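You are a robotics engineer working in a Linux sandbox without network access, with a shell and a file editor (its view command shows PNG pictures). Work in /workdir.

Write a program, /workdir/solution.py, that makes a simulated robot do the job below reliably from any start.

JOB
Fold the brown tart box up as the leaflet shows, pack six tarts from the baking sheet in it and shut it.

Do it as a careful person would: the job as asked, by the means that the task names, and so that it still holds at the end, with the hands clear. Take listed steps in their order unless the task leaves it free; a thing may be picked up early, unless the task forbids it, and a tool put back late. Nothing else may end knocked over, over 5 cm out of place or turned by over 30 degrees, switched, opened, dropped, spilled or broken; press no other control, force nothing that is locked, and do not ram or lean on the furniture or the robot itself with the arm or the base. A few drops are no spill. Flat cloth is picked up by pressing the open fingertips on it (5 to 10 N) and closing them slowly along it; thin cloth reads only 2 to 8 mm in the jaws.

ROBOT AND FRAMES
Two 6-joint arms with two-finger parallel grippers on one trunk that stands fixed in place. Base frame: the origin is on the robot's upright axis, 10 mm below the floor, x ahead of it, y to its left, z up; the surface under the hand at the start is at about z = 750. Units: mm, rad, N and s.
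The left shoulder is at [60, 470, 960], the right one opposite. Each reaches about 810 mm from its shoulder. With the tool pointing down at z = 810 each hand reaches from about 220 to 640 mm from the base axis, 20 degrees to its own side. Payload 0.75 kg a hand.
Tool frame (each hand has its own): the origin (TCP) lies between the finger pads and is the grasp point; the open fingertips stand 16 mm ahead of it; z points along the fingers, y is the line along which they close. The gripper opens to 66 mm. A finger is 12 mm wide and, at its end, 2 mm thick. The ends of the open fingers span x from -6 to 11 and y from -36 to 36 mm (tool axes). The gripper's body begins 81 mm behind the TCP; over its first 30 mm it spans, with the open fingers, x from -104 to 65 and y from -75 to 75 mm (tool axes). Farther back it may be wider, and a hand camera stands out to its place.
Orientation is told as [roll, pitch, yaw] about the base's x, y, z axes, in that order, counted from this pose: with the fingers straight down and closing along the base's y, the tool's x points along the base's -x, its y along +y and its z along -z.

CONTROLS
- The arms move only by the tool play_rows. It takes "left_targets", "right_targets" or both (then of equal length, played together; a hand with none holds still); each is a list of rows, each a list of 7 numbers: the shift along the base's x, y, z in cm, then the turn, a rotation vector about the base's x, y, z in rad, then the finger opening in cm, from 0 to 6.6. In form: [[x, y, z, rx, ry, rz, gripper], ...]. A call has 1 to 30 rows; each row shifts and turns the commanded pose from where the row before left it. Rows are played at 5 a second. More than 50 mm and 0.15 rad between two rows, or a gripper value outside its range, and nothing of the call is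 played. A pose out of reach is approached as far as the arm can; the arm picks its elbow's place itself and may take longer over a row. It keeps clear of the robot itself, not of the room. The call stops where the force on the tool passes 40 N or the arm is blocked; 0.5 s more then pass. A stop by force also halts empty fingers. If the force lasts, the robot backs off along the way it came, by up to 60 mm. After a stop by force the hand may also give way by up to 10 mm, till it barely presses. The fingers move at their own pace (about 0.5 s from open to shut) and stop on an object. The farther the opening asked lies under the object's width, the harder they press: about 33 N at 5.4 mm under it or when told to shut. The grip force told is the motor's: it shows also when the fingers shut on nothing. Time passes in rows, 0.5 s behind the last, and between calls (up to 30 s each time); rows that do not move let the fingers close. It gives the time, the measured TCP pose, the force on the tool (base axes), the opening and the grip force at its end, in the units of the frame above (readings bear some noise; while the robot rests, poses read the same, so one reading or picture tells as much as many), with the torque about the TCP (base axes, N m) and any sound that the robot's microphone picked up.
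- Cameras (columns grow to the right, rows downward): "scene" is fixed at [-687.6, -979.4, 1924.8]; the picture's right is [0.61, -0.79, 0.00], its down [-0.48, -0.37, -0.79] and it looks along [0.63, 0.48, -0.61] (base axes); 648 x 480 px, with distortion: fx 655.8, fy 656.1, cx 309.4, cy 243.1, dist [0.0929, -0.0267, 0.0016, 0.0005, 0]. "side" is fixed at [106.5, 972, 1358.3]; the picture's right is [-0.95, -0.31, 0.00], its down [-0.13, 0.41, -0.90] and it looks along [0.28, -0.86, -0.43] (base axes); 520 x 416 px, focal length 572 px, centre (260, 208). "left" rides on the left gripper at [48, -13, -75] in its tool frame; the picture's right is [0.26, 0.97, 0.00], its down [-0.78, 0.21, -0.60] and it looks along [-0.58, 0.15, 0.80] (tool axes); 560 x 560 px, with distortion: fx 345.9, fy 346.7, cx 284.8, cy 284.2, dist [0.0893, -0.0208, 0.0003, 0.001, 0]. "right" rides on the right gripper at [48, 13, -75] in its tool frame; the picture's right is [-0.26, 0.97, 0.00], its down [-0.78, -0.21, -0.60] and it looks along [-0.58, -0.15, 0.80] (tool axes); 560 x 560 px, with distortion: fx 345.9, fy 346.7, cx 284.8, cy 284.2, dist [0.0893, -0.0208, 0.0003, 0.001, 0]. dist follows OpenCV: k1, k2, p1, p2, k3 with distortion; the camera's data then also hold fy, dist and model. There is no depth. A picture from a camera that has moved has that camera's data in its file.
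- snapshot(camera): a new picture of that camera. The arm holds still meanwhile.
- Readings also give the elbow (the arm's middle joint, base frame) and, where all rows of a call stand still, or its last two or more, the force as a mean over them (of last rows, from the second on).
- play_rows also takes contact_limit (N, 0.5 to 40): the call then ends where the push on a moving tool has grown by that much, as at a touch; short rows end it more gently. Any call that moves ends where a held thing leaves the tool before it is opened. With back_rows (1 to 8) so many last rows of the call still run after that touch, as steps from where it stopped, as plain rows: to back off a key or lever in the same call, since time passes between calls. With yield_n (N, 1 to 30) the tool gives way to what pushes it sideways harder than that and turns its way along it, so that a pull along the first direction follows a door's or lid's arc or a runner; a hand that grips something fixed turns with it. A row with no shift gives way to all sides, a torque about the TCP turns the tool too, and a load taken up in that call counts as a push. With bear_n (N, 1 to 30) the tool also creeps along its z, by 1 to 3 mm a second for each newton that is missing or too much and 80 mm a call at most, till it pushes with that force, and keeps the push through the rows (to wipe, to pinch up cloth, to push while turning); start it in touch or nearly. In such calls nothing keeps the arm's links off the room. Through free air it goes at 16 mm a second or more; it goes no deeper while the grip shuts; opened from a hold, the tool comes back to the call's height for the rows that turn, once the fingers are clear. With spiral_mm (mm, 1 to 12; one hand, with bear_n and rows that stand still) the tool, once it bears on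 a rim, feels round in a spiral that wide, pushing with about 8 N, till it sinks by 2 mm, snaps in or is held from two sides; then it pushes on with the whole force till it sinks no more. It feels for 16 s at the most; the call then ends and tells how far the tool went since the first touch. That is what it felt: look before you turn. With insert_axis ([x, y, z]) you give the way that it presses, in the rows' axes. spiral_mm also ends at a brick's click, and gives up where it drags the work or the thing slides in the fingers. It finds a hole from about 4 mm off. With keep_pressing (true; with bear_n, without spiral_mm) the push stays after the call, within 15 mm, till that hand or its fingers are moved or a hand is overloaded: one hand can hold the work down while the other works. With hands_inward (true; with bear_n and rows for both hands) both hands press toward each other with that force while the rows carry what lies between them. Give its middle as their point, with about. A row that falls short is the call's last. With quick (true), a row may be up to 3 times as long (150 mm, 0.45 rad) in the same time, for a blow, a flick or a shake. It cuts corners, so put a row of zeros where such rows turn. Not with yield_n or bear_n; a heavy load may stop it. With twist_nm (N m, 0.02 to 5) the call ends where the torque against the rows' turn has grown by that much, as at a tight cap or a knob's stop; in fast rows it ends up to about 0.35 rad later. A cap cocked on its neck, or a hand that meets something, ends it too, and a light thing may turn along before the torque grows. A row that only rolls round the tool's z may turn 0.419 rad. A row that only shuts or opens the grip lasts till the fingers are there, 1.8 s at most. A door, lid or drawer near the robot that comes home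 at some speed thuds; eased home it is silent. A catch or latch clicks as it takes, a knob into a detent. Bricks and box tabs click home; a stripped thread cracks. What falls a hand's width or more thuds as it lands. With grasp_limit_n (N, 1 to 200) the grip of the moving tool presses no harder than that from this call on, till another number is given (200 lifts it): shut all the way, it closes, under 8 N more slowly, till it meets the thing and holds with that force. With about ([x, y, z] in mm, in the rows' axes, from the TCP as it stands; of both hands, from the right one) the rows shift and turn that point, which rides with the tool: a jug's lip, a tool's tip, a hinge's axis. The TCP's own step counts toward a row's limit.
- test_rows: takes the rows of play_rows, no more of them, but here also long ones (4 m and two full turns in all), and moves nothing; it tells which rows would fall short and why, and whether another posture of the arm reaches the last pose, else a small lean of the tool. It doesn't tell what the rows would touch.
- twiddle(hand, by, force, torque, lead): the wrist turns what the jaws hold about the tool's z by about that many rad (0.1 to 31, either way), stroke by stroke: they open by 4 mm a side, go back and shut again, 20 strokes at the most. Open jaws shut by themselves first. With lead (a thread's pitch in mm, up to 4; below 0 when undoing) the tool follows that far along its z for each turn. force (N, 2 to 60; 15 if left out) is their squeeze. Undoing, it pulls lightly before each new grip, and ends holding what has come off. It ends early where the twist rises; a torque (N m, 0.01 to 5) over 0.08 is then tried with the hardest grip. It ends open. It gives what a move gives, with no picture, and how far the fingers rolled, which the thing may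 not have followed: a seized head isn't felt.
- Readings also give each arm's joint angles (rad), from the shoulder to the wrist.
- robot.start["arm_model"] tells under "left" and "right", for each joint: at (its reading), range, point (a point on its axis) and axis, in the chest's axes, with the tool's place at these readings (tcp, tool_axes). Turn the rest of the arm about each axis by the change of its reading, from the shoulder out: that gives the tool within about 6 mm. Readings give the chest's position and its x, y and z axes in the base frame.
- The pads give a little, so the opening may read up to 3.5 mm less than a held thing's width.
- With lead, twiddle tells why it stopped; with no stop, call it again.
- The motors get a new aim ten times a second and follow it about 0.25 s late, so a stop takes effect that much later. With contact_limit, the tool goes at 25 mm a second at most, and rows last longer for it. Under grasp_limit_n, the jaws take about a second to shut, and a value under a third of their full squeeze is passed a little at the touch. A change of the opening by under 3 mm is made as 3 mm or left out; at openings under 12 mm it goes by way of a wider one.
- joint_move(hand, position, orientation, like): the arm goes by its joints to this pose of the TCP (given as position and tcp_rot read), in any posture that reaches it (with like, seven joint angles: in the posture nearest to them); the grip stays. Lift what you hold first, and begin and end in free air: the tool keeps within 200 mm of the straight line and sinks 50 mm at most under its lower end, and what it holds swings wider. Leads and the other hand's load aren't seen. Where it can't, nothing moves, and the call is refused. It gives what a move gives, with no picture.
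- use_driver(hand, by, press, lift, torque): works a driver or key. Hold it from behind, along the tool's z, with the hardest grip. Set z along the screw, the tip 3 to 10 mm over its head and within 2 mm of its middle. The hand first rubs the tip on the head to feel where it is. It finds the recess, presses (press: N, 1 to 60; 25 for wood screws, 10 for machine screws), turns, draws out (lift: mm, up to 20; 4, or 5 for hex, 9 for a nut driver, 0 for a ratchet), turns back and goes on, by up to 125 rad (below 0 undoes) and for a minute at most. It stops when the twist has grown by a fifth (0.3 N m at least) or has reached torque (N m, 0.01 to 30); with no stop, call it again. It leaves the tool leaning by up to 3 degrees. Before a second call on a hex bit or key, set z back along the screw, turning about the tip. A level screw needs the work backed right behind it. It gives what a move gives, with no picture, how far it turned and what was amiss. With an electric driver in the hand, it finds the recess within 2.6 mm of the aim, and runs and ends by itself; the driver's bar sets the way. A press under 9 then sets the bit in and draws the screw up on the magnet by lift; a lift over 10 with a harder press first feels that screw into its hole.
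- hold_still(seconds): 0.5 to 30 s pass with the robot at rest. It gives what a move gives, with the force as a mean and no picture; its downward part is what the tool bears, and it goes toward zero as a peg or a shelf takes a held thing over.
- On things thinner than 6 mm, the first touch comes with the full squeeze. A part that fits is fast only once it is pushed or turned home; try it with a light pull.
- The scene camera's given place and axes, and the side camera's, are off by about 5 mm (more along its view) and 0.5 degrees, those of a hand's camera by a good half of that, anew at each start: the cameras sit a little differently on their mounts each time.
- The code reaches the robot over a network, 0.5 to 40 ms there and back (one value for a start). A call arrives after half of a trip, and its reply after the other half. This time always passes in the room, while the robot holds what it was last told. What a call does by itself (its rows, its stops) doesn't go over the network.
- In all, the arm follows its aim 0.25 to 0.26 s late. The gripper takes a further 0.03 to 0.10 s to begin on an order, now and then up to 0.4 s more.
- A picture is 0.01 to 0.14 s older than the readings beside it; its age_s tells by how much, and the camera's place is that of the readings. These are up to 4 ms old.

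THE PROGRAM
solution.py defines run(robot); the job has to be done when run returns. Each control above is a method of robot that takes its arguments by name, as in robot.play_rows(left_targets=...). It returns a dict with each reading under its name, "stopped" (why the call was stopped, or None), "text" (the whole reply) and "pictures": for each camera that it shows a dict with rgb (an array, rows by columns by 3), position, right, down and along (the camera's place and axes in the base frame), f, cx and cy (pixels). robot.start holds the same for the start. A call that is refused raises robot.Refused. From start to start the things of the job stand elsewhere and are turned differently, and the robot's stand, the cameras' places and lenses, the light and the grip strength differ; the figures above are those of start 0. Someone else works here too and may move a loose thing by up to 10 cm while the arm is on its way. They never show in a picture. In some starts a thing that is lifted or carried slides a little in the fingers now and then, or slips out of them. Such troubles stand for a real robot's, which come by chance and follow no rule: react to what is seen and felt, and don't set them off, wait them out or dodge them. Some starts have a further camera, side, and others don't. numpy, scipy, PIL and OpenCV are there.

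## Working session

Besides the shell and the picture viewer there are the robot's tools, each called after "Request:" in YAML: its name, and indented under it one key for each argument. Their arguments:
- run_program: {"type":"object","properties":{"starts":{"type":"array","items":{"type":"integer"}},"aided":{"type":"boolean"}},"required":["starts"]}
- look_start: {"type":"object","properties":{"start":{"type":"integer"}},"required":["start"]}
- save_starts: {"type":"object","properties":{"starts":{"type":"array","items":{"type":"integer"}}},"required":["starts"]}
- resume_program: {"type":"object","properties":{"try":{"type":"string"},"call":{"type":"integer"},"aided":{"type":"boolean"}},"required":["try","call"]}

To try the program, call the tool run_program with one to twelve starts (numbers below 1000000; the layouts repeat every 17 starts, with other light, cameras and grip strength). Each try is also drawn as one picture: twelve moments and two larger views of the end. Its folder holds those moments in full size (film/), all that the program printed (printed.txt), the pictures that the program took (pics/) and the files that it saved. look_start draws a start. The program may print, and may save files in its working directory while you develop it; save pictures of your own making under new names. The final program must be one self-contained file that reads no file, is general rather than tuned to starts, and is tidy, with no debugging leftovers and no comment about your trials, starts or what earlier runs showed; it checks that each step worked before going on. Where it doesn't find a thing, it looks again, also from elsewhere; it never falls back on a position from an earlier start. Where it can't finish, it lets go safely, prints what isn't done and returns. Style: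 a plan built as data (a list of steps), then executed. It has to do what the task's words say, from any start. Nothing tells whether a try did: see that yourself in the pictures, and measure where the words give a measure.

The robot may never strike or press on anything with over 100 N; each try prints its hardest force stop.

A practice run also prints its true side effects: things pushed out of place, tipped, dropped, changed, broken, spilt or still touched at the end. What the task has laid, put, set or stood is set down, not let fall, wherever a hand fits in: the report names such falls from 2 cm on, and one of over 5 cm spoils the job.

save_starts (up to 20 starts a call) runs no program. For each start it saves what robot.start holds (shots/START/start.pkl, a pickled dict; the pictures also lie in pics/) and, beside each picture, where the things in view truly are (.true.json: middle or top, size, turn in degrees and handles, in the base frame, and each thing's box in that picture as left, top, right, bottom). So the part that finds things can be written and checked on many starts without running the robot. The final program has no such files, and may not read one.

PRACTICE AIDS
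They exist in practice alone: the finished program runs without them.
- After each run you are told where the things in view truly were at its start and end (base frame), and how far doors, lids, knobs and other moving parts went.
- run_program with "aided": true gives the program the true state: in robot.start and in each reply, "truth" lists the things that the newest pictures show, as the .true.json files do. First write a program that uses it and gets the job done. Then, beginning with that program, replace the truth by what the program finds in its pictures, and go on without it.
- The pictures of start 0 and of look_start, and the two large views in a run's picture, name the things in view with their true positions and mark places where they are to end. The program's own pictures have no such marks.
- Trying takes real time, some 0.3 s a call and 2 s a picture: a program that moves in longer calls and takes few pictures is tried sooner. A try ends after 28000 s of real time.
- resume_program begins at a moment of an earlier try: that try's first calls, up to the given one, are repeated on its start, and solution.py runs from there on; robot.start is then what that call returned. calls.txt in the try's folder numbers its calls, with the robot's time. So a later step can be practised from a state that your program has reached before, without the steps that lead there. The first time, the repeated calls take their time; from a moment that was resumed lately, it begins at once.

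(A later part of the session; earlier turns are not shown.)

```bash
cd /workdir; cat src/a_arm.py
```

```text
import contextlib
import copy
import itertools
import re
from dataclasses import dataclass, field, replace

import cv2
import numpy as np
from scipy.optimize import least_squares
from scipy.spatial.distance import cdist
from scipy.spatial.transform import Rotation

X, Y, Z = np.eye(3)
DOWN = np.diag([-1.0, 1.0, -1.0])
HANDS = ("left", "right")


class Failed(Exception):
    """A step could not be done."""


class Stopped(Exception):
    """The robot ended a move early."""


class Unreachable(Exception):
    """No posture of the arm gives the pose."""


def vec(*values):
    return np.array(values, float)


def cos(degrees):
    return np.cos(np.radians(degrees))


def sin(degrees):
    return np.sin(np.radians(degrees))


def heading(degrees):
    return vec(cos(degrees), sin(degrees), 0)


def spin(rotation_vector):
    return cv2.Rodrigues(np.asarray(rotation_vector, float))[0]


def turn(axis, degrees):
    return spin(np.radians(degrees) * axis)


def rotation_vector(matrix):
    return Rotation.from_matrix(matrix).as_rotvec()


def unit(vectors):
    return vectors / np.linalg.norm(vectors, axis=-1, keepdims=True)


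def camera_axes(picture):
    return Rotation.from_matrix(np.c_[picture["right"], picture["down"], picture["along"]]).as_matrix()


def tool(yaw, tilt=0.0, toward=0.0):
    """Tool axes: the hand camera looks toward `yaw`; the fingers lean by `tilt` to point toward `toward`."""
    return turn(heading(toward - 90), tilt) @ turn(Z, yaw) @ DOWN


@dataclass
class Pose:
    """The point between the fingertips, the tool axes, the opening, and a force to bear with at `lever` along y."""
    p: np.ndarray
    R: np.ndarray
    gap: float
    force: np.ndarray = field(default_factory=lambda: np.zeros(3))
    lever: float = 0.0

    def moved(self, way, **changes):
        return replace(self, p=self.p + way, **changes)

    def up(self, height, **changes):
        return self.moved(height * Z, force=np.zeros(3), **changes)

    def back(self, distance):
        return self.moved(-distance * self.R[:, 2])

    def fingertips(self):
        return self.p + np.outer((-0.5, 0.5), self.gap * self.R[:, 1])


# ---------------------------------------------------------------- the arms

UPPER_ARM, FOREARM, WRIST_TO_TCP, TCP_TO_TIPS = vec(59.55, 0, 300), 300.0, 199.8, 16.0
JOINT_RANGE = np.array([[-3.05, 3.05], [-1.81, 1.22], [0.04, 3.1], [-3.05, 3.05], [-1.83, 2.19], [-3.05, 3.05]])
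JOINT_STIFFNESS = vec(65, 330, 300, 15, 55, 15)
JOINT_FRICTION = vec(3.5, 12, 7, 15, 6, 15) / 1000
USUAL_POSTURE = vec(0, 0, 1, 0, 1, 0)
ROBOT_FRONT, ROBOT_DECK = 174.0, 850.0


class Arm:
    """Kinematics of one arm, with its calibration and a model of its sag and friction."""

    def __init__(self, name):
        self.name = name
        self.side = 1.0 if name == "right" else -1.0
        self.shoulder = vec(60, -470 * self.side, 960)
        self.errors = np.zeros(15)
        self.offsets, self.shift = self.errors[:6], self.errors[6:9]
        self.direction, self.travel, self.trim = np.zeros(6), np.zeros(6), 0.0
        self.lag = np.c_[np.zeros(6), vec(0, 0.003, 0.002, 0.04, 0.02, 0), -JOINT_FRICTION, np.zeros(6)]
        spreads = ((0, 0), (0.002, 0.001), (0.004, 0.002), (0.03, 0.01), (0.02, 0.005), (0, 0))
        self.lag_covariance = np.array([np.diag([0.006, sag, 0.004, load]) ** 2 for sag, load in spreads])

    def links(self, q):
        """Points on the six joint axes, the axes, the TCP and the tool axes."""
        waist = spin(self.side * q[0] * Z)
        upper = waist @ spin(q[1] * Y)
        fore = upper @ spin(q[2] * Y)
        rolled = fore @ spin(self.side * q[3] * Z)
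        R = rolled @ spin(q[4] * Y) @ spin(self.side * q[5] * Z)
        elbow = self.shoulder + upper @ UPPER_ARM
        wrist = elbow + FOREARM * fore[:, 2]
        points = np.array([self.shoulder, self.shoulder, elbow, wrist, wrist, wrist])
        axes = np.array([self.side * Z, waist[:, 1], waist[:, 1], self.side * fore[:, 2], rolled[:, 1],
                         self.side * R[:, 2]])
        return points, axes, wrist + WRIST_TO_TCP * R[:, 2], R

    def joints(self, tcp, R, near):
        wrist = tcp - WRIST_TO_TCP * R[:, 2] - self.shoulder
        upper, crank = np.linalg.norm(UPPER_ARM), np.arctan2(UPPER_ARM[0], UPPER_ARM[2])
        cosine = (wrist @ wrist - upper ** 2 - FOREARM ** 2) / (2 * upper * FOREARM)
        if abs(cosine) > 1:
            raise Unreachable
        bend, waist = np.arccos(cosine), np.arctan2(wrist[1], wrist[0])
        shoulder = (np.arctan2(np.hypot(wrist[0], wrist[1]), wrist[2]) - crank
                    - np.arctan2(FOREARM * np.sin(bend), upper + FOREARM * cosine))
        M = (spin(waist * Z) @ spin((shoulder + bend + crank) * Y)).T @ R
        options = []
        for flip in (1, -1):
            q = vec(self.side * waist, shoulder, bend + crank,
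                    self.side * np.arctan2(flip * M[1, 2], flip * M[0, 2]), flip * np.arccos(np.clip(M[2, 2], -1, 1)),
                    self.side * np.arctan2(flip * M[2, 1], -flip * M[2, 0]))
            if (q > JOINT_RANGE[:, 0]).all() and (q < JOINT_RANGE[:, 1]).all():
                options.append(q)
        if not options:
            raise Unreachable
        return min(options, key=lambda q: np.abs(q - near) @ [1, 1, 1, 2, 1, 1])

    def solve(self, pose, near):
        """The joint readings at which the fingertips truly stand at the pose."""
        return self.joints(pose.p - TCP_TO_TIPS * pose.R[:, 2] - self.shift, pose.R, near) - self.offsets

    def ease(self, q):
        """Roughly how many mm the hand may still move before it is out of reach or the wrist has to flip."""
        q = q + self.offsets
        stretch = np.linalg.norm(self.links(q)[0][3] - self.shoulder)
        return min(2 * (598 - stretch), stretch - 215, 200 * (abs(q[4]) - 0.2),
                   200 * (q - JOINT_RANGE[:, 0]).min() - 10, 200 * (JOINT_RANGE[:, 1] - q).min() - 10)

    def tips(self, q=None):
        _, _, tcp, R = self.links((self.q if q is None else q) + self.offsets)
        return Pose(tcp + self.shift + TCP_TO_TIPS * R[:, 2], R, self.gap)

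    def camera(self, q, errors=None):
        """The hand camera's true place and axes, given the errors of the joints, the shoulder and the mount."""
        errors = self.errors if errors is None else errors
        _, _, tcp, R = self.links(q + errors[:6])
        return tcp + errors[6:9] + R @ (self.mount[0] + errors[9:12]), R @ spin(errors[12:]) @ self.mount[1]

    def find_mount(self, picture):
        _, _, tcp, R = self.links(self.q)
        self.mount = (picture["position"] - tcp) @ R, R.T @ camera_axes(picture)

    def read(self, reply):
        q = np.array(reply[self.name + "_joint angles"])[[0, 1, 3, 4, 5, 6]]
        points, axes, tcp, _ = self.links(q)
        jacobian = np.cross(axes, tcp - points)[:3].T
        finer = np.linalg.lstsq(jacobian, reply[self.name + "_position"] - tcp, rcond=0.05)[0]
        self.q = q + np.r_[np.clip(finer, -0.001, 0.001), 0, 0, 0]
        self.gap = reply[self.name + "_finger_gap"]
        self.grip = reply[self.name + "_gripper_force"]
        self.force = np.array(reply[self.name + "_ft_force"])

    def lag_terms(self, q, direction):
        points, axes, _, R = self.links(q)
        shoulder, elbow, wrist = points[1:4]
        centres = np.array([0.3 * shoulder + 0.7 * elbow, 0.65 * elbow + 0.35 * wrist, 0.17 * elbow + 0.83 * wrist,
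                            wrist + R @ vec(0, 0, 47), wrist + R @ vec(10, 0, 105)])
        carried = np.triu(np.ones((6, 5)), -1) * vec(0.79, 0.32, 0.41, 0.115, 0.59)
        arms = carried @ centres - carried.sum(1)[:, None] * points
        weight = 9.81e-3 * (arms[:, 0] * axes[:, 1] - arms[:, 1] * axes[:, 0])
        return np.c_[np.ones(6), weight, direction, direction * (np.abs(weight) - [0, 6, 3, 0, 0, 0])]

    def command(self, q, pose):
        """The TCP pose to ask for, so that the soft joints come to q and bear with the pose's force."""
        step, self.planned = q - self.planned, q
        self.travel = np.where(step * self.direction >= 0, self.travel, 0) + np.abs(step)
        self.direction = np.clip(self.direction + step / 0.002, -1, 1)
        direction = self.direction.copy()
        if pose.force[2] < -3:
            direction[1] = 0.6 + 0.4 * direction[1]
        points, axes, tcp, R = self.links(q)
        torque = np.cross(axes, tcp + R @ vec(0, pose.lever, TCP_TO_TIPS) - points) @ pose.force * (1 + self.trim) / 1000
        self.asked = q - (self.lag_terms(q, direction) * self.lag).sum(1) + torque / JOINT_STIFFNESS
        return self.links(self.asked)[2:]

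    def lose_track(self):
        """Reckon the commanded pose from the readings, as at the start or after a stop."""
        self.planned, self.goal, self.anchored, self.direction = self.q, self.tips(), False, np.zeros(6)
        self.aim = self.command(self.q, self.goal)

    def regulate(self):
        """Trim a firm press by what the motors tell, so that it is neither too slight nor near the force stop."""
        press = -self.goal.force[2]
        change = min(max(press - self.force[2], 0), max(29, press + 6) - np.linalg.norm(self.force))
        self.trim = np.clip(self.trim + change / press, -0.5, 0.4) if press > 15 else 0.0

    def learn(self):
        """Refine sag and friction from where a move through free air has come to rest."""
        for j, terms in enumerate(self.lag_terms(self.q, self.direction)):
            miss = self.q[j] - self.asked[j] - self.lag[j] @ terms
            if self.travel[j] > 0.03 and abs(miss) < 0.08:
                spread = self.lag_covariance[j] @ terms
                gain = spread / (terms @ spread + 0.002 ** 2)
                self.lag[j] += gain * miss
                self.lag_covariance[j] -= np.outer(gain, spread)

    def line(self, start, goal, q, speed):
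        """Joint postures and poses, one for each row, along the straight way from start to goal."""
        swing = rotation_vector(goal.R @ start.R.T)
        rows = int(max(np.linalg.norm(goal.p - start.p), 100 * np.linalg.norm(swing), abs(goal.gap - start.gap) / 2,
                       np.linalg.norm(goal.force - start.force)) / speed) + 1
        path = []
        for t in np.arange(1, rows + 1) / rows:
            pose = Pose(start.p + t * (goal.p - start.p), spin(t * swing) @ start.R, start.gap + t * (goal.gap - start.gap),
                        start.force + t * (goal.force - start.force), start.lever + t * (goal.lever - start.lever))
            before, q = q, self.solve(pose, q)
            parts = int(np.abs(q - before).max() / 0.15) + 1
            path += [(before + (q - before) * (k + 1) / parts, pose) for k in range(parts)]
        return path


class Mover:
    """Plays paths on the robot and keeps track of what each arm was last told."""

    def __init__(self, robot):
        self.robot = robot
        self.arms, self.clicks = {name: Arm(name) for name in HANDS}, 0
        self.take(robot.start)
        for arm in self.arms.values():
            arm.lose_track()

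    def take(self, reply):
        """Note the readings and the sounds; give the reason why the call was cut short, if it was."""
        self.reply = reply
        self.clicks += sum(line.count("click") for line in reply["text"].splitlines() if line.startswith("heard"))
        reason = reply.get("stopped") or ("the arm fell short" if "out of reach" in reply["text"] else "")
        for arm in self.arms.values():
            arm.read(reply)
            if reason:
                arm.lose_track()
        return reason

    def wait(self, seconds):
        if reason := self.take(self.robot.hold_still(seconds=seconds)):
            raise Stopped(reason)

    def anchor(self, arm):
        """Make the commanded pose a known one, a little above where the hand is in free air."""
        tcp, R = arm.links(arm.q)[2:]
        with contextlib.suppress(self.robot.Refused):
            self.take(self.robot.joint_move(hand=arm.name, position=(tcp + 15 * Z).tolist(),
                                            orientation=Rotation.from_matrix(R @ DOWN).as_euler("xyz").tolist(),
                                            like=np.insert(arm.q, 2, 0).tolist()))
            arm.aim, arm.planned, arm.goal, arm.anchored = (tcp + 15 * Z, R), arm.q, arm.tips(), True

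    def play(self, arm, path, holding=False, **options):
        """Play the path; unless something is being carried, go on where the robot merely misses a thing in the jaws."""
        rows, places = [], []
        for place, (q, pose) in enumerate(path):
            aim = arm.command(q, pose)
            shift, swing = aim[0] - arm.aim[0], rotation_vector(aim[1] @ arm.aim[1].T)
            parts = int(max(np.linalg.norm(shift) / 48, np.linalg.norm(swing) / 0.145)) + 1
            rows += [np.r_[shift / 10 / parts, swing / parts, np.clip(pose.gap, 0, 66) / 10].tolist()] * parts
            places += [place] * parts
            arm.aim, arm.goal = aim, pose
        for first in range(0, len(rows), 30):
            if reason := self.take(self.robot.play_rows(**{arm.name + "_targets": rows[first:first + 30]}, **options)):
                if holding or "left the tool" not in reason:
                    raise Stopped(reason)
                row = re.search(r"in row (\d+)", self.reply["text"])
                done = min(first + (int(row.group(1)) if row else 30), len(rows))
                rest = path[places[done - 1]:]
                return self.play(arm, arm.line(arm.goal, rest[0][1], arm.q, 5) + rest[1:], **options)
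        arm.regulate()

    def glide(self, arm, *poses, speed=6, **options):
        """Go through the poses in straight lines, by `speed` mm a row."""
        path, start = [(arm.planned, None)], arm.goal
        for pose in poses:
            path += arm.line(start, pose, path[-1][0], speed)
            start = pose
        self.play(arm, path[1:], **options)

    def swing(self, arm, route, pose):
        """Go through free air along the postures of the route, the last of which gives the pose."""
        postures = route[:1]
        for q in route[1:]:
            way = np.linalg.norm(arm.tips(q).p - arm.tips(postures[-1]).p)
            postures += list(np.linspace(postures[-1], q, int(max(np.abs(q - postures[-1]).max() / 0.13, way / 35)) + 2))[1:]
        postures.insert(-1, 0.3 * postures[-2] + 0.7 * postures[-1])
        self.play(arm, [(q, pose) for q in postures[1:]])
        arm.learn()
```

```bash
cd /workdir; cat src/f_folds.py
```

```text
# ---------------------------------------------------------------- how the hands fold card

TOE_IN, START_TILT, FLAT, SLIDING = 5.5, -3.0, 7.0, 60.0
OPEN, PRESS, FIRM_PRESS, SETTING_TIME = 65.5, 20.0, 24.0, 3.0
LEANING_OVER = ((-3.2, 0.55), (-2.9, 0.7), (-2.5, 0.9), (-1.6, 1), (0, 1))
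FRONT, WALL, WALL_TOP, INNER_WALL, LID = 81.6, 51.1, 6.7, 47.4, 153.0
CORRECTING, TOUCHING = (-0.5, -0.5, 0), (0, 0, 1)


@dataclass
class Move:
    """What one hand does next."""
    hand: str
    poses: list                 # in the box's frame
    speed: float = 0            # mm a row; at 0 the hand finds its own way
    squeeze: float = 200
    dwell: float = 0            # seconds to wait afterwards
    gap: float = None           # only the jaws move, to this opening
    glance: dict = None         # check the box's place afterwards, with the folds as they are by then
    heed: tuple = (0, 0, 0)     # how the later poses follow what the hand is off its last one
    when: callable = None       # a condition on what the hand has felt


@dataclass
class Felt:
    """What a hand has felt in its moves so far, in the box's frame."""
    offset: np.ndarray
    miss: np.ndarray = None
    fingertips: tuple = ()
    gap: float = 0
    clicks: int = 0


def provided(condition, *moves):
    """Moves that are done only if the condition is met when the first of them is due."""
    return [replace(move, when=condition) for move in moves]


def as_long_as(condition, groups):
    """Groups of moves; the condition is checked anew before each."""
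    return [move for group in groups for move in provided(lambda felt: condition(felt), *group)]


def on_table(felt):
    """Whether the lower fingertip still stands on the table, with the other one over the card."""
    lower, upper = np.sort(np.array(felt.fingertips)[..., 2]).T
    return upper[-1] - lower[-1] > (3.2 if lower[-1] > lower.min() + 0.4 else 1.6)


def jaws(hand, gap, squeeze=200, dwell=0):
    return Move(hand, [], 40, squeeze, dwell, gap)


def by_finger(tip, R, gap, other, press=0.0):
    """The pose with one fingertip bearing at `tip`, and the other one off it in the direction `other`."""
    half = np.sign(R[:, 1] @ other) * gap / 2
    return Pose(tip + half * R[:, 1], R, gap, -press * Z, -half)


def rising(outward, angle):
    return cos(angle) * heading(outward) + sin(angle) * Z


def chain(x, outward, *links):
    """The end of a chain of (fold, length) links that begins at the floor's front or back crease."""
    folds, lengths = zip(*links)
    return vec(x, FRONT * sin(outward), CARD / 2) + lengths @ np.array([rising(outward, a) for a in np.cumsum(folds)])


@dataclass
class Stroke:
    """One finger bears on the card inside a crease; the other takes the face's edge up and over as the hand leans in."""
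    crease: tuple
    outward: float
    length: float
    start: float                # the face's fold now
    stance: float               # how far inside the crease the finger bears, if the jaws open so wide
    overhang: float = 0         # room for what stands up beyond the face's edge
    steepest: float = 45        # the hand's greatest tilt
    farthest: float = 180       # the greatest fold that the pushing finger may feel
    press: float = PRESS

    def __post_init__(self):
        self.crease, self.out, self.inside = vec(*self.crease, 0), heading(self.outward), 0
        out, self.height = np.maximum(self.edge(self.start, 0), (-self.length, 0))
        self.under = min(0.148 * self.height + 3.5, 0.5 * self.height)
        self.outside = max(out + 5 - self.under, 9)
        self.inside = min(self.stance, OPEN - self.outside)

    def axes(self, tilt):
        return tool((self.outward + 90) % 180, tilt, self.outward)

    def foot(self, tilt):
        """The face's inner edge from the bearing fingertip: outward, and up."""
        return self.inside, -CARD / 2 - 2 * sin(max(tilt, 0))

    def edge(self, angle, tilt):
        """The face's outer edge from the bearing fingertip: across the jaws, and up along the fingers."""
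        out, high = self.foot(tilt)
        out += self.length * cos(angle) + CARD / 2 * sin(angle)
        high += self.length * sin(angle) - CARD / 2 * cos(angle)
        return out * cos(tilt) + high * sin(tilt), high * cos(tilt) - out * sin(tilt)

    def gap(self, angle, tilt):
        if angle < 90 + tilt - TOE_IN:
            across, along = self.edge(angle, tilt)
            return across - along * sin(TOE_IN)
        out, high = self.foot(tilt)
        return (CARD / 2 + out * sin(angle) - high * cos(angle)) / sin(angle - tilt)

    def pose(self, tilt, gap, press=0.0, slack=0.0, leaning=1.0):
        tip = self.crease - self.inside * self.out + (CARD - 0.3 + 2 * sin(max(tilt, 0))) * Z
        pose = by_finger(tip, self.axes(tilt), gap, self.out)
        return replace(pose, gap=gap - slack, force=-press * (Z + 0.15 * (leaning > 0) * self.out), lever=leaning * pose.lever)

    def following(self, pairs, press):
        return [self.pose(tilt, self.gap(angle, tilt), press) for angle, tilt in pairs]

    def lifting(self, goal):
        """Pairs of fold angle and tilt at which the edge stays put on the pad."""
        held, pairs = self.edge(self.start, START_TILT)[1], [(self.start, START_TILT)]
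        while pairs[-1][0] < min(goal, pairs[-1][1] + SLIDING):
            angle = min(pairs[-1][0] + 6, goal)
            tilt = min(np.arange(START_TILT, 60, 0.25), key=lambda t: abs(self.edge(angle, t)[1] - held))
            if tilt > self.steepest:
                break
            pairs.append((angle, tilt))
        return pairs

    def closing(self, first, leaning, goal):
        """The pairs that follow once the edge can slide on the pad; at last the fingertip pushes the face."""
        pairs, radius = [], self.length - 19
        if first - leaning < SLIDING or first >= goal:
            return pairs
        for angle in np.linspace(first, goal, int((goal - first) / 6) + 2)[1:]:
            upright = max(angle, 90)
            tilt = np.degrees(np.arctan2(radius * sin(upright) - CARD / 2 * (1 + cos(upright)) + 2,
                                         self.inside + radius * cos(upright)))
            tilt = leaning + min(1, (angle - first) / min(30, goal - first)) * (min(tilt, self.steepest) - leaning)
            across, along = self.edge(angle, tilt)
            if across + along * sin(TOE_IN) < 2:
                break
            pairs.append((angle, tilt))
        return pairs

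    def descent(self):
        gap = self.inside + self.outside
        down = self.pose(START_TILT, gap, leaning=0)
        wide = down.moved((self.under + self.overhang - (66 - gap) / 2 * (self.start > 45)) * self.out,
                          gap=66 if self.start > 45 else gap)
        return [Move("right", [wide.up(max(75, self.height + 45))], glance={}),
                Move("right", [wide.up(max(7, self.height / 2))], 10),
                Move("right", [down.up(2), down, replace(down, force=-6 * Z)], 3, heed=TOUCHING)]

    def pinched(self, angle, tilt, slack, leaning=1.0):
        """A pose of a lift; the jaws may close by `slack`, though not till a finger slides onto the crease."""
        room = (self.inside - 2.4) * cos(tilt) if self.inside > 4 and self.start >= FLAT else slack
        press = np.interp(tilt, (14, 28, 45), (FIRM_PRESS if self.start < 12 else self.press, self.press - 2, self.press - 4))
        slack *= np.clip((SLIDING - angle + tilt) / 25, 0, 1)
        return self.pose(tilt, self.gap(angle, tilt), press, min(room, slack), leaning)

    def pinching(self, pairs):
        """A face that lies low is pinched edgewise, lightly, so that it comes up with the leaning hand."""
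        slack, squeeze = (9, 9) if self.start < 12 else (6, 7)
        self.inside, self.crease = self.inside - 2, self.crease - self.out
        gap = self.gap(self.start, START_TILT)
        bearing = [self.pose(START_TILT, gap, press, leaning=share) for press, share in ((6, 0), (6, 0), (self.press, 0.3))]
        leaning = [self.pinched(self.start, tilt, slack, share) for tilt, share in LEANING_OVER]
        return [Move("right", bearing, 4, 9), Move("right", leaning + [self.pinched(*pair, slack) for pair in pairs[1:]], 15, squeeze)]

    def picking(self, goal):
        """For a flat face the hand stands on its outer finger beside the edge, and leans over to the inner one
        till the outer only just leaves the table. Then the jaws close, and the hand lifts bit by bit while the edge holds."""
        span = self.length + (0 if self.overhang else 3.5)
        opening = min(min(self.stance, 6) + span, OPEN)
        self.inside, self.crease, lean = opening - span, self.crease - min(self.overhang, 2) * self.out, OPEN / opening
        down = by_finger(self.crease + span * self.out, self.axes(-5.5 * lean), opening, -self.out, 7)
        wide, pairs, shut = down.moved(1.5 * self.overhang * self.out), self.lifting(goal), opening - 17
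        leaning = [self.pose((0.5 * k - 4) * lean, opening, FIRM_PRESS, leaning=min(1, 0.45 + 0.15 * k)) for k in range(11)]
        lift = [replace(self.pinched(angle, np.interp(angle, *zip(*pairs)), 9), gap=shut)
                for angle in np.r_[7:12:2, 12:22:0.5, 22:34, 34:pairs[-1][0]:3]]
        return [Move("right", [wide.up(75)], glance={}), Move("right", [wide.up(18)], 10),
                Move("right", [wide.up(9), down.up(8)], 3, heed=CORRECTING),
                Move("right", [down.up(4), down.up(0), down], 3, heed=TOUCHING),
                *[Move("right", [self.pose(-4.5 * lean, opening, press, leaning=0.3)], 4) for press in (17, FIRM_PRESS - 2)],
                *as_long_as(on_table, [[Move("right", [pose], 15, 11)] for pose in leaning]), jaws("right", shut, 18, 0.5),
                *as_long_as(lambda felt: felt.gap > shut + 3, [[Move("right", [pose], 15, 18)] for pose in lift]),
                *self.release(pairs)]

    def pushing(self, pairs):
        return [Move("right", [self.pose(START_TILT, self.inside + self.outside, self.press)], 4), *self.stages(pairs)]

    def gives(self, felt):
        """Whether the face may be pushed on: the hand is not forced up, and the fold has not gone too far."""
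        tip = max(felt.fingertips[-1], key=lambda tip: tip[2]) - self.crease
        return felt.miss[2] < 4 and np.degrees(np.arctan2(tip[2] - CARD / 2, tip @ self.out)) < self.farthest

    def stages(self, pairs):
        """Push the face over in short moves; near the end, only for as long as it gives."""
        early = self.following([pair for pair in pairs if pair[0] <= 147], self.press)
        late = self.following(pairs[len(early):], self.press)
        return ([Move("right", early[first:first + 2], 6) for first in range(0, len(early), 2)]
                + as_long_as(self.gives, [[Move("right", [pose], 6)] for pose in late]))

    def release(self, pairs):
        """Hold the fold till it has set, then let it spring back without dragging on it."""
        last, tilt = pairs[-1]
        back = Move("right", [self.pose(tilt, min(66, self.gap(last, tilt) + wider), 7) for wider in (3, 12)], 4, 8)
        if last > 145:
            back = Move("right", self.following([pair for pair in pairs[::-1] if 110 < pair[0] < 142][::2], 8), 4)
        tilt = max(tilt, 30)
        return [Move("right", [], 1, dwell=SETTING_TIME), back,
                Move("right", [self.pose(tilt / 2, 66, 4), self.pose(0.4 * tilt, 66).up(10), self.pose(0, 66).up(75)], 11)]

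    def moves(self, goal):
        if self.start < FLAT:
            return self.picking(goal)
        moves, pairs = self.descent(), self.lifting(goal)
        rest = self.closing(*pairs[-1], goal)
        moves += self.pinching(pairs) + self.stages(rest) if self.start < 45 else self.pushing(pairs[1:] + rest)
        return moves + self.release(pairs + rest)


def fold_face(angles, name, goal, inside, farthest=180):
    """A face that falls just short after a full stroke is folded a little farther."""
    panel, start = PANELS[name], max(angles[name], 0)
    return Stroke(panel.crease, panel.outward, panel.length, start, inside, farthest=farthest + max(start - 76, 0)).moves(goal)


def bend_inner_wall(angles):
    """Till the inner wall's crease has given, the bearing finger keeps the narrow wall top flat."""
    return fold_face(angles, "inner wall", 149, 1.5 if angles["inner wall"] < FLAT else 48)


def front_stroke(angles, x=0, **manner):
    length = WALL + CARD / 2 + WALL_TOP * cos(angles["wall top"])
    return Stroke((x, FRONT), 90, length, max(angles["front wall"], 0), 26, **manner)


def raise_front(angles):
    overhang = INNER_WALL * cos(angles["front wall"] + angles["wall top"] + angles["inner wall"])
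    return front_stroke(angles, overhang=max(overhang, 0) + 7 * (angles["front wall"] < FLAT)).moves(90)


def fold_ear(angles, name):
    """One finger bears on the floor like the leg of a compass; the other sweeps the ear round."""
    hinge = vec(*PANELS[name].crease, 0)
    side, end = np.sign(hinge[:2])
    pivot = hinge + vec(-20 * side, -(35.5 if side < 0 < end else 39) * end, CARD)

    def pose(sweep, gap, press=PRESS + 1):
        toward = end * (90 + side * sweep)
        return by_finger(pivot, tool(side * end * sweep, 6, toward), gap, heading(toward), press)

    path = np.array([(-65, 66), (-45, 66), (-18, 66), (0, 58), (14, 44), (30, 30), (46, 18), (62, 6)])
    down, free = pose(*path[0], 0), pose(0, 58, 5)
    return [Move("right", [down.up(110)], glance={}), Move("right", [down.up(6)], 10), Move("right", [down, pose(*path[0])], 3),
            *[Move("right", [pose(*step) for step in np.linspace(a, b, 4)[1:]], 9) for a, b in zip(path, path[1:])],
            Move("right", [], 1, dwell=SETTING_TIME),
            Move("right", [pose(46, 20), pose(30, 33), pose(14, 47), free, free.up(6), free.up(90)], 14)]


def side_grip(name):
    return Pose(vec(*PANELS[name].crease, CARD / 2) + 22 * rising(PANELS[name].outward, 91), tool(90, 1, PANELS[name].outward), 45)


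def straighten(angles, name, shift=None):
    """Hold a side upright by its faces, and with `shift` carry the box along the table by it."""
    here = side_grip(name)
    there = shift.place(here) if shift else here
    return [Move("right", [here.up(60)], glance={}), Move("right", [here.up(35), here], 8), jaws("right", 0, 20),
            Move("right", [replace(there, gap=0)], 10, 20, dwell=1), jaws("right", 45), Move("right", [there, there.up(60)], 15)]


def drag(x, y, shift):
    """Slide the flat blank with the open fingertips."""
    here = Pose(vec(x, y, CARD), tool(20), 66, -12 * Z)
    there = here.moved(shift.origin + 10 * unit(shift.origin))
    return [Move("right", [here.up(70)], glance={}), Move("right", [here.up(3)], 12), Move("right", [here.up(0), here], 4),
            Move("right", [there], 8), Move("right", [there.up(0), there.up(70)], 12)]


def capping(x, y, z, gap, tilt=45, press=0):
    return by_finger(vec(x, y, z), tool(0, tilt, -90), gap, Y, press)


def straddling(folds, depth, tilt=0, gap=None):
    """One fingertip on the inner wall, `depth` mm from its crease; the other finger outside the front wall."""
    tip = chain(62, 90, *zip((*folds, -90), (WALL, WALL_TOP, depth, CARD / 2)))
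    width = FRONT + CARD / 2 - tip[1]
    gap = gap or width + max(0, sin(tilt - TOE_IN)) * (50 - tip[2] - sin(tilt) * width / 2)
    return by_finger(tip, tool(0, tilt, 90) @ turn(Y, 10), gap, Y)


def on_wall_top(x, y, z, press):
    """The shut fingers bear on the card with their sides, which do not catch on it."""
    return Pose(vec(x, y, z), tool(-70, 54, -70), 0, -press * Z)


def tabs_out(felt):
    """Whether the inner wall is down between the jaws, though its tabs have not both clicked."""
    return felt.clicks < 2 and felt.gap < 20


def roll_over(angles):
    """The right hand stands the front wall up, the left keeps it there, the right curls the inner wall into its slots.
    If the tabs do not click, the left hand presses the wall's top down while the right nips it again."""
    lower_side = min(SIDES, key=angles.get)
    if angles["front wall"] < 26:
        return raise_front(angles)
    if angles[lower_side] < 76:
        return straighten(angles, lower_side)
    hold, press, above = on_wall_top(-71, 52, 55, 14), on_wall_top(-54, 64, 58, 24), straddling((84, 85, 28), 36, gap=58)
    curling = [straddling(*step) for step in (((88, 90, 45), 35, 4), ((90, 92, 55), 37, 10), ((90, 95, 63), 42, 12),
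                                              ((90, 88, 76), 42, 12), ((90, 80, 91), 42, 11), ((90, 70, 110), 42, 9))]
    nip, ease = jaws("right", 0, dwell=1.5), Move("right", [replace(curling[-1], gap=17)] * 3, 6)
    leave = Move("left", [hold.up(22), hold.up(47).moved(65 * Y), hold.up(92).moved(vec(-50, 165, 0))], 10)
    if angles["front wall"] > 80:
        rolling = [Move("right", [curling[-1].up(90, gap=40)], glance={}), Move("right", [curling[-1].up(0, gap=40)], 6)]
    else:
        standing = front_stroke(angles, 12, steepest=39, press=17).moves(88)[:-3]
        last = [pose for move in standing for pose in move.poses][-1]
        free = by_finger(last.p + last.lever * last.R[:, 1] - 11.5 * Y, last.R, 66, Y).up(5)
        rolling = [*standing, Move("left", [hold.up(62), hold.up(27)], 12), Move("left", [hold.up(3), hold], 4),
                   Move("right", [replace(last, force=-4 * Z), free.up(-3), free], 3),
                   Move("right", [free.back(70), free.up(64).back(90)], 10),
                   Move("right", [above.up(70)], 25, glance={"front wall": 86, "inner wall": 120 - angles["wall top"]}),
                   Move("right", [above.up(5), straddling((84, 88, 38), 36, gap=41)], 6), leave,
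                   *[Move("right", [pose], 4) for pose in curling]]
    return [Move("left", [hold.up(140).moved(vec(-25, 145, 0))]), *rolling, nip, ease,
            *provided(tabs_out, nip, Move("left", [press.up(40), press.up(18)], 12), Move("left", [press.up(3), press], 4, dwell=1), ease),
            *as_long_as(tabs_out, [(nip, Move("left", [replace(press, force=-force * Z)], 4), ease) for force in np.linspace(24, 30, 9)]),
            *provided(tabs_out, Move("left", [press.up(10)], 6), leave),
            Move("right", [*curling[-2::-1], above.up(5)], 6), Move("right", [above.up(15, gap=66), above.up(90, gap=66)], 12)]


def held_by_front(moves):
    hold = on_wall_top(-40, 72, 59, 17)
    return [Move("left", [hold.up(60, gap=66)], glance={}), Move("left", [hold.up(25), hold.up(3), hold], 5), *moves,
            Move("left", [hold.up(5), hold.up(60)], 10)]


def iron_ear(angles, name):
    """Push a back ear nearly flat against its side, so that it stays clear of the back wall."""
    side = np.sign(PANELS[name].crease[0])

    def behind(fold, room=0):
        normal = vec(side * cos(fold), -sin(fold), 0)
        return Pose(vec(*PANELS[name].crease, 34) + 4.5 * Y + 28 * vec(-side * sin(fold), -cos(fold), 0)
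                    + (CARD / 2 + room + np.abs(normal) @ [11, 9, 0]) * normal, tool(0, 16, 90), 0)

    start = behind(min(angles[name], 80), 8)
    return held_by_front([
        Move("right", [start.up(80)]),
        Move("right", [start.up(30), start, *map(behind, range(80, 171, 10))], 8, dwell=SETTING_TIME),
        Move("right", [*map(behind, range(160, 89, -20)), behind(85, 4), behind(85, 4).up(90)], 14)])


def on_lid(x, back, lid, along, depth=-CARD / 2):
    return chain(x, -90, (back, WALL), (lid, along), (90, depth))


def raise_back(angles):
    """Take the far wing by its faces and turn the back wall up with it."""
    def wing(fold, gap=0):
        return Pose(on_lid(PANELS["far wing"].crease[0], fold, 0, 70, 22), tool(90, fold - 40, -90), gap)

    start = max(angles["back wall"], 0)
    first, last = wing(start, 40), wing(30, 36)
    return held_by_front([
        Move("right", [first.back(60).up(40)], glance={}), Move("right", [first.back(60), first], 10), jaws("right", 0, 12),
        Move("right", [wing(fold) for fold in np.linspace(start, 76, 8)], 8, 12, SETTING_TIME),
        Move("right", [wing(60), wing(45), wing(30)], 8, 12), jaws("right", 36),
        Move("right", [last.back(70), last.back(70).up(50)], 12)])


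def shut_lid(angles):
    """The right hand pushes the lid over; the left tucks the flap in and presses the lid home."""
    def pusher(back, lid, along=125):
        steep = max(back + lid, 81)
        return Pose(on_lid(55, back, lid, LID) - (LID - along) * rising(-90, steep)
                    + (2.5 if steep < 150 else 1.5) * rising(-90, steep - 90), tool(0, 30, 90), 0)

    def tucker(ajar, flap, along=28, room=0):
        top = on_lid(-50, 90, 90 - ajar, 126)
        span = chain(-50, -90, (90, WALL), (90 - ajar, LID), (flap, along), (-90, CARD / 2 + room)) - top
        return capping(*top, np.linalg.norm(span), np.degrees(np.arctan2(-span[2], span[1])))

    def presser(ajar, gap, tilt, press=0):
        return capping(*on_lid(-50, 90, 90 - ajar, 126), gap, tilt, press)

    back, lid, flap = angles["back wall"], angles["lid"], min(angles["flap"], 70)
    if lid < 20:
        way = ((22, 0), (35, 0), (45, 0), (55, 0), (65, 3), (78, 5), (88, 8), (89, 20), (89, 32), (89, 42), (90, 52), (90, 59))
    else:
        way = ((back - 6, lid - 5, 14), (60, 48, 14), (75, 48, 14), (91, 50, 14), (91, 56, 30), (91, 59, 70), (90, 60, 115))
    pushing = [pusher(*step) for step in way]
    stop, backing = Pose(vec(-45, 76, 56), tool(0, 45, -90), 0), Pose(vec(-50, -85, 14), tool(0, 35, 90), 0)
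    behind, over, home = pushing[0].moved(-25 * Y), tucker(21, flap, room=6), presser(0, 60, 2)
    return [Move("left", [stop.up(60, gap=66)], glance={}), Move("left", [stop.up(25), stop.up(3), replace(stop, force=-12 * Z)], 6),
            Move("right", [behind.up(130)]), Move("right", [behind, pushing[0]], 10),
            *[Move("right", pushing[k:k + 4], 8) for k in range(1, len(pushing), 4)],
            Move("left", [stop.moved(vec(0, 8, 6)), stop.moved(vec(0, 90, 40), gap=66)], 12),
            Move("right", [pusher(90, 69, 110)], 6), Move("left", [], 1, glance={"back wall": 90, "lid": 69}),
            Move("left", [over.moved(vec(0, 80, 40)), over.up(25), over], 10), Move("left", [tucker(20, flap + 5)], 6),
            Move("right", [pusher(90, 69, 110).up(20)], 6),
            Move("right", [replace(backing, p=vec(40, -100, 100)), backing.moved(-12 * Y), backing], 10),
            Move("left", [tucker(21, 75), tucker(22, 90), tucker(22, 103), tucker(20, 120)], 4),
            Move("left", [tucker(11, 120, 24)], 4),
            *[Move("left", [tucker(22, more - 12), tucker(22, more), tucker(20, more), tucker(11, more, 24)], 4,
                   when=lambda felt: felt.miss[2] > 6) for more in (132, 144, 156)],
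            Move("left", [presser(10, 34, 25), presser(10, 38, 8), presser(8, 50, 2)], 4),
            Move("left", [presser(4, 60, 2), home, presser(-1, 60, 2, 3)], 4, dwell=SETTING_TIME),
            Move("right", [backing.moved(-15 * Y), backing.moved(vec(0, -60, 120), gap=66)], 12),
            Move("left", [home.up(8), home.moved(vec(0, 60, 100))], 8)]
```

```bash
cd /workdir; cat src/e_bench.py src/b_box.py; cat dev/U.py; cat dev/r2.py; cat dev/mk.sh dev/final.sh
```

```text
# ---------------------------------------------------------------- moving among things

def block(*spans):
    return np.array(list(itertools.product(*(np.linspace(a, b, int((b - a) / 40) + 2) for a, b in spans))))


HAND_BODY = np.r_[block((-30, 30), (-75, 75), (-151, -97)), block((-106, -40), (-22, 22), (-151, -104)),
                  block((40, 65), (-25, 25), (-111, -84)), block((-30, 30), (-32, 32), (-246, -190))]


def hand_points(pose):
    return pose.p + np.r_[HAND_BODY, finger(pose.gap, 1, step=36), finger(pose.gap, -1, step=36)] @ pose.R.T


def aimed(place, target, yaw):
    """An open hand at the place whose camera has the target in clear view."""
    way = unit(target - 50 * heading(yaw) - place)
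    return Pose(place, tool(yaw, np.degrees(np.arccos(-way[2])), np.degrees(np.arctan2(way[1], way[0]))), 66)


class Bench(Mover):
    """The robot at its table: it knows the room and the box, and finds ways clear of them."""

    def __init__(self, robot):
        super().__init__(robot)
        self.left, self.right = self.arms["left"], self.arms["right"]
        self.room, self.box, self.first_views = Room(745.0), None, {}
        for arm in self.arms.values():
            picture = self.robot.snapshot(camera=arm.name)["pictures"][arm.name]
            arm.find_mount(picture)
            self.first_views[arm.name] = View(picture, arm)
            self.anchor(arm)

    def other(self, arm):
        return self.left if arm is self.right else self.right

    def clearance(self, arm, q, gap, over_sheet=SHEET_HEIGHT):
        """How far the hand is from the things on the table and from the robot's own deck."""
        _, _, tcp, R = arm.links(q)
        as_read = hand_points(Pose(tcp + TCP_TO_TIPS * R[:, 2], R, gap))
        return min(self.room.clearance(hand_points(replace(arm.tips(q), gap=gap)), over_sheet),
                   np.maximum(as_read[:, 0] - ROBOT_FRONT, as_read[:, 2] - ROBOT_DECK).min(),
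                   np.maximum(np.hypot(*(as_read - arm.shoulder).T[:2]) - 105, as_read[:, 2] - 1030).min())

    def free_air(self, arm, q):
        points = hand_points(arm.tips(q))
        gaps = [self.clearance(arm, q, arm.gap), points[:, 2].min() - self.room.level - 10,
                cdist(points, hand_points(self.other(arm).tips())).min() - 20]
        if self.box:
            card = self.box.cloud()
            gaps.append(np.maximum(cdist(points[:, :2], card[:, :2]) - 20, points[:, 2:] - card[:, 2]).min())
        return min(gaps)

    def travel(self, arm, pose, near=USUAL_POSTURE):
        """Go to the pose by the joints, with the arm raised on the way as far as is needed."""
        if not arm.anchored:
            self.anchor(arm)
        start, goal = arm.planned, arm.solve(pose, near)
        wanted = min(25, self.free_air(arm, start), self.free_air(arm, goal)) - 3
        routes = []
        for lift in (0, 0.1, 0.2, 0.35, 0.5):
            raised = [np.clip(q - lift * vec(0, 1, 0.3, 0, 0, 0), *JOINT_RANGE.T) for q in (start, goal)] if lift else []
            route = [start, *raised, goal]
            room = min(self.free_air(arm, q) for a, b in zip(route, route[1:])
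                       for q in np.linspace(a, b, int(np.abs(b - a) @ [12, 12, 10, 4, 4, 2]) + 2))
            routes.append((room, -lift, route))
            if room >= wanted:
                break
        self.swing(arm, max(routes)[2], pose)

    def park(self, arm):
        pose = Pose(vec(300, -400 * arm.side, self.room.level + 260), tool(20 * arm.side), 66)
        if np.linalg.norm(arm.goal.p - pose.p) > 40:
            self.travel(arm, pose)

    def back_off(self):
        """Let go, and lift both hands clear of whatever they are at; where that fails, more toward the shoulder."""
        for homeward, arm in itertools.product((0, 10, 25, 50), (self.right, self.left)):
            here = arm.tips()
            if here.p[2] < self.room.level + 170:
                eased = here.up(4, gap=min(arm.gap + 8, 66))
                clear = eased.back(45).up(15, gap=max(eased.gap, 40)).moved(homeward * unit(arm.shoulder - here.p))
                arm.anchored = False
                with contextlib.suppress(Stopped, Unreachable):
                    self.glide(arm, eased, clear, clear.up(max(self.room.level + 190 - clear.p[2], 0)),
                               speed=10, grasp_limit_n=200)

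    def picture(self, arm):
        self.take(self.robot.hold_still(seconds=0.5))
        return View(self.robot.snapshot(camera=arm.name)["pictures"][arm.name], arm)

    def views_from(self, arm, poses):
        for pose in poses:
            try:
                self.travel(arm, pose)
                yield self.picture(arm)
            except Stopped:
                self.back_off()

    def foreseen(self, arm, pose):
        """The edges of the box that the camera would have in view from the pose."""
        view = copy.copy(self.first_views[arm.name])
        view.eye, view.axes = arm.camera(arm.solve(pose, USUAL_POSTURE))
        return view.edges(self.box, 1)

    def comfortable(self, arm, pose):
        try:
            q = arm.solve(pose, USUAL_POSTURE)
        except Unreachable:
            return False
        return arm.ease(q) > 10 and self.free_air(arm, q) > 20

    # ------------------------------------------------------------ the first look round

    def overviews(self, arm):
        places = {"right": ((230, -250, 0), (330, -520, 80), (240, -480, 0), (370, -90, -90), (260, -60, 10)),
                  "left": ((330, 420, -70), (250, 300, 0), (270, 100, 0), (400, 120, 50))}
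        return [Pose(vec(x, y, self.room.level + 290), tool(yaw), 66) for x, y, yaw in places[arm.name]]

    def calibration_poses(self, arm, count):
        """Poses as unlike each other as can be, from which much of the blank's outline is seen."""
        options = []
        for x, y, height, yaw in itertools.product((250, 340, 430), range(-550, 351, 100), (130, 250), range(-135, 136, 45)):
            place = vec(x, y, self.room.level + height)
            along = np.clip(0.6 * self.box.local(place)[1], -200, 90)
            pose = aimed(place, self.box.origin + along * heading(self.box.yaw + 90), yaw)
            if pose.R[2, 2] < -cos(48) and self.comfortable(arm, pose):
                q = arm.solve(pose, USUAL_POSTURE)
                if abs(q[3]) < 1.6 and abs(q[5]) < 2.2 and looseness(self.foreseen(arm, pose).slope).trace() < 2.5:
                    options.append((q * [3, 1.5, 1.5, 1.5, 1.5, 1], pose))
        chosen = options[:1]
        while len(chosen) < min(count, len(options)):
            chosen.append(max(options, key=lambda option: min(np.linalg.norm(option[0] - q) for q, _ in chosen)))
        return [pose for _, pose in sorted(chosen, key=lambda option: option[0][5])]

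    def find_blank(self, views):
        """The best of the places at which the pictures may show the flat blank."""
        places = [(merit(place, [view]), place) for view in views
                  for place in likely_places(Box(vec(350, -200, self.room.level), 0), view) if sight_blank(view, place)]
        if not places:
            raise Failed("the flat box is not to be seen")
        return max(places, key=lambda place: place[0])[1]

    def survey(self):
        """Look round, and once more if the pictures do not agree, as when a thing has been moved meanwhile."""
        with contextlib.suppress(Failed):
            return self.look_round()
        self.look_round()

    def look_round(self):
        """Find the blank, calibrate both arms on its outline, and map the table."""
        views, sightings, self.box = [], [], None
        for arm in (self.right, self.left):
            self.park(self.other(arm))
            first = list(self.views_from(arm, self.overviews(arm)))
            self.box = self.box or self.find_blank(first)
            for view in itertools.chain(first, self.views_from(arm, self.calibration_poses(arm, 9))):
                views.append(view)
                if sighting := sight_blank(view, self.box):
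                    sightings.append(sighting)
                    self.box, _ = calibrate(self.arms, self.box, sightings)
        for reach in (12, 4):
            sightings = [sighting for view in views if (sighting := sight_blank(view, self.box, reach))]
            self.box, misfits = calibrate(self.arms, self.box, sightings)
        dbg('survey', self.box.origin, round(self.box.yaw, 1), [sum(s.view.arm is a for s in sightings) for a in (self.right, self.left)], np.sort(misfits)[-4:])  # DEV
        if min(sum(each.view.arm is arm for each in sightings) for arm in self.arms.values()) < 6 or misfits.max() > 15:
            raise Failed("the pictures of the flat box do not agree")
        for view in views:
            view.eye, view.axes = view.arm.camera(view.q)
        room = Room(self.box.origin[2])
        room.chart(views, self.box)
        self.room = room


# ---------------------------------------------------------------- the box

CARD = 3.0


@dataclass
class Panel:
    """A face of the flat blank: the face it hangs on, a point of that crease, the way out from it, its outline."""
    parent: str
    crease: tuple
    outward: float
    outline: list

    @property
    def length(self):
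        return max((np.array(self.outline) - self.crease) @ heading(self.outward)[:2])


def mirrored(points):
    return [(-x, y) for x, y in reversed(points)]


def blank():
    """The faces in the box's frame: x toward the far side, y toward the front, origin under the floor's middle."""
    def both(half):
        return half + mirrored(half)

    panels = {
        "floor": Panel("", (0, 0), 0, both([(106.4, -81.6), (106.4, 81.6)])),
        "front wall": Panel("floor", (0, 81.6), 90, both([(108, 81.6), (108, 132.7)])),
        "wall top": Panel("front wall", (0, 132.7), 90, both([(104.2, 132.7), (103.8, 139.4)])),
        "inner wall": Panel("wall top", (0, 139.4), 90, both([(103.8, 139.4), (101.1, 186.8)])),
        "back wall": Panel("floor", (0, -81.6), -90, both([(106.5, -132.6), (106.5, -81.6)])),
        "lid": Panel("back wall", (0, -132.6), -90, both([(102.2, -285.6), (102.2, -132.6)])),
        "flap": Panel("lid", (0, -285.6), -90, both([(85.6, -328), (97.3, -285.6)])),
    }
    for name, sign in (("far", 1), ("near", -1)):
        def place(points):
            return points if sign > 0 else mirrored(points)

        ear = [(109.5, 78.2), (155.6, 78.2), (155.6, 116.5), (145.8, 136.1), (109.5, 136.1)]
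        wing = [(102.2, -278.8), (145, -262), (145, -186), (136, -168.3), (125.2, -152.3), (112.9, -141.4), (102.2, -138.4)]
        side = [(106.4, -78.2), (157.6, -78.2), (157.6, 78.2), (106.4, 78.2)]
        panels[name + " side"] = Panel("floor", (106.4 * sign, 20 - 20 * sign), 90 - 90 * sign, place(side))
        panels[name + " front ear"] = Panel(name + " side", (106.4 * sign, 78.2), 90, place(ear))
        panels[name + " back ear"] = Panel(name + " side", (106.4 * sign, -78.2), -90,
                                           place([(x, -y) for x, y in reversed(ear)]))
        panels[name + " wing"] = Panel("lid", (102.2 * sign, -224), 90 - 90 * sign, place(wing))
    return panels


PANELS = blank()
SIDES, WINGS = ("far side", "near side"), ("far wing", "near wing")
EARS = ("far front ear", "near front ear", "far back ear", "near back ear")
LOCKED_TRAY = dict.fromkeys((*SIDES, *EARS[:2], "front wall", "wall top", "inner wall"), 90.0)
BEARING_POINTS = np.array([(x * side, y, 0) for x, y in ((100, 75), (100, -75), (30, -210)) for side in (-1, 1)])


@dataclass
class Box:
    """Where the box is, and how far each crease is folded, in degrees."""
    origin: np.ndarray
    yaw: float
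    angles: dict = field(default_factory=lambda: dict.fromkeys(PANELS, 0.0))

    def folded(self, folds):
        return replace(self, angles={**self.angles, **folds})

    def bent(self, locked):
        """The creases that may stand at any angle; folding a side bends its ears a little."""
        return [name for name, panel in PANELS.items() if name not in locked
                and (self.angles[name] > 5 or name in EARS and self.angles[panel.parent] > 60)]

    def place(self, pose):
        """The pose, given in the box's frame, in the base frame."""
        R = turn(Z, self.yaw)
        return replace(pose, p=self.origin + R @ pose.p, R=R @ pose.R, force=R @ pose.force)

    def local(self, point):
        return (point - self.origin) @ turn(Z, self.yaw)

    def frames(self):
        """For each face, the rotation and shift that take its flat coordinates to the base frame."""
        frames = {"floor": (turn(Z, self.yaw), self.origin)}
        for name, panel in PANELS.items():
            if panel.parent:
                R, t = frames[panel.parent]
                fold, pivot = turn(heading(panel.outward - 90), self.angles[name]), vec(*panel.crease, CARD / 2)
                frames[name] = (R @ fold, t + R @ (pivot - fold @ pivot))
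        return frames

    def hinges(self, frames):
        """A point on each crease, and its axis."""
        hinges = [(frames[panel.parent], panel) for panel in PANELS.values() if panel.parent]
        return (np.array([t + R @ vec(*panel.crease, CARD / 2) for (R, t), panel in hinges]),
                np.array([R @ heading(panel.outward - 90) for (R, _), panel in hinges]))

    def corners(self):
        return {name: t + np.array(PANELS[name].outline) @ R[:, :2].T for name, (R, t) in self.frames().items()}

    def cloud(self):
        """Points spread over the edges and the diagonals of all faces."""
        return np.concatenate([np.linspace(a, b, int(np.linalg.norm(b - a) / 35) + 1, endpoint=False)
                               for corners in self.corners().values() for a, b in itertools.combinations(corners, 2)]
                              + list(self.corners().values()))

    def card_behind(self, eye, points):
        """How far beyond each point the line of sight first meets card."""
        nearest = np.full(len(points), np.inf)
        for name, (R, t) in self.frames().items():
            start, way = (eye - t) @ R, (points - eye) @ R
            corners = np.array(PANELS[name].outline)
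            normals = (np.roll(corners, -1, 0) - corners) @ [[0, -1], [1, 0]]
            for level in (0, CARD):
                share = (level - start[2]) / way[:, 2]
                inside = (normals @ (start[:2] + share[:, None] * way[:, :2]).T
                          <= (normals * corners).sum(1)[:, None]).all(0)
                nearest = np.where(inside & (share > 0), np.minimum(nearest, share), nearest)
        return (nearest - 1) * np.linalg.norm(points - eye, axis=1)
"""offline replay of an unlogged run from its pics/: m,V=unlogged('091_start500006'); V[picture number] = View"""
from S import *
import json,os
def loadpic(f):
    p={k:np.array(v) if isinstance(v,list) else v for k,v in json.load(open(f[:-3]+'json')).items()}; p['rgb']=cv2.imread(f)[...,::-1].copy(); return p
class Views(dict):
    def __missing__(s,n):
        f=s.files[n]; a=s.m.arms[f.split('_')[-1][:-4]]; a.q=USUAL_POSTURE.copy(); a.gap=66; return View(loadpic(f),a)
def unlogged(d):
    class R:
        Refused=KeyError; n=0; truth={}; tarts=[]
        start={'text':'',**pickle.load(open(f'/workdir/shots/{d.split("start")[1]}/start.pkl','rb'))}
        def snapshot(s,camera): return s.start
        def joint_move(s,**k): return s.start
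    m=Packer(R()); V=Views(); V.m=m
    V.files={int(os.path.basename(f).split('_')[0]):f for f in glob.glob(f'/workdir/runs/{d}/pics/*t.png')}
    f=f'/tmp/ul_{d}.pkl'
    if not os.path.exists(f):
        ns=sorted(n for n in V.files if n>4); last=max(n for n in ns if n<135 and 'left' in V.files[n]); views=[V[n] for n in ns if n<=last]
        box=m.find_blank(views[:5]); G=[]
        for v in views:
            if g:=sight_blank(v,box): G.append(g); box,_=calibrate(m.arms,box,G)
        for r in (12,4): box,mis=calibrate(m.arms,box,[g for v in views if (g:=sight_blank(v,box,r))])
        for v in views: v.eye,v.axes=v.arm.camera(v.q)
        room=Room(box.origin[2]); room.chart(views,box); print('survey',box.origin,box.yaw,len(mis),np.sort(mis)[-3:])
        pickle.dump(({h:a.errors for h,a in m.arms.items()},box.origin,box.yaw,vars(room)),open(f,'wb'))
    E,o,y,r=pickle.load(open(f,'rb')); m.box=Box(o,y); m.room=Room(o[2]); vars(m.room).update(r)
    for h in HANDS: m.arms[h].errors[:]=E[h]
    return m,V
def tell(box,views,tag=''): print(tag,box.origin[:2].round(),round(box.yaw),'%.0f/%.0f'%agreement(box,views),*[f"{abbr(k)}={a:.0f}"+'(%.0f/%.0f)'%agreement(box,views,k) for k,a in box.angles.items() if k!='floor' and (abs(a)>3 and a!=90)])
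def relook(m,V,ns,outcome):
    """run m.look on these pictures"""
    ns=list(ns); m.park=lambda a:None; m.vantage_points=lambda a,c:[0,0]; m.report=lambda b,v,c:tell(b,v,'  look')
    m.views_from=lambda a,poses:[V[ns.pop(0)] for _ in poses]
    try: m.look(outcome)
    except IndexError: print('  wants more pictures')
    if ns: print('  left over',ns)
def run(robot): dev_run(robot)
cd /workdir; cat src/[a-z]_*.py $(for f in "$@"; do echo dev/$f; done) > solution.py
cd /workdir; cat dev/head.txt src/[a-i]_*.py | grep -v '# DEV$' > solution.py
```

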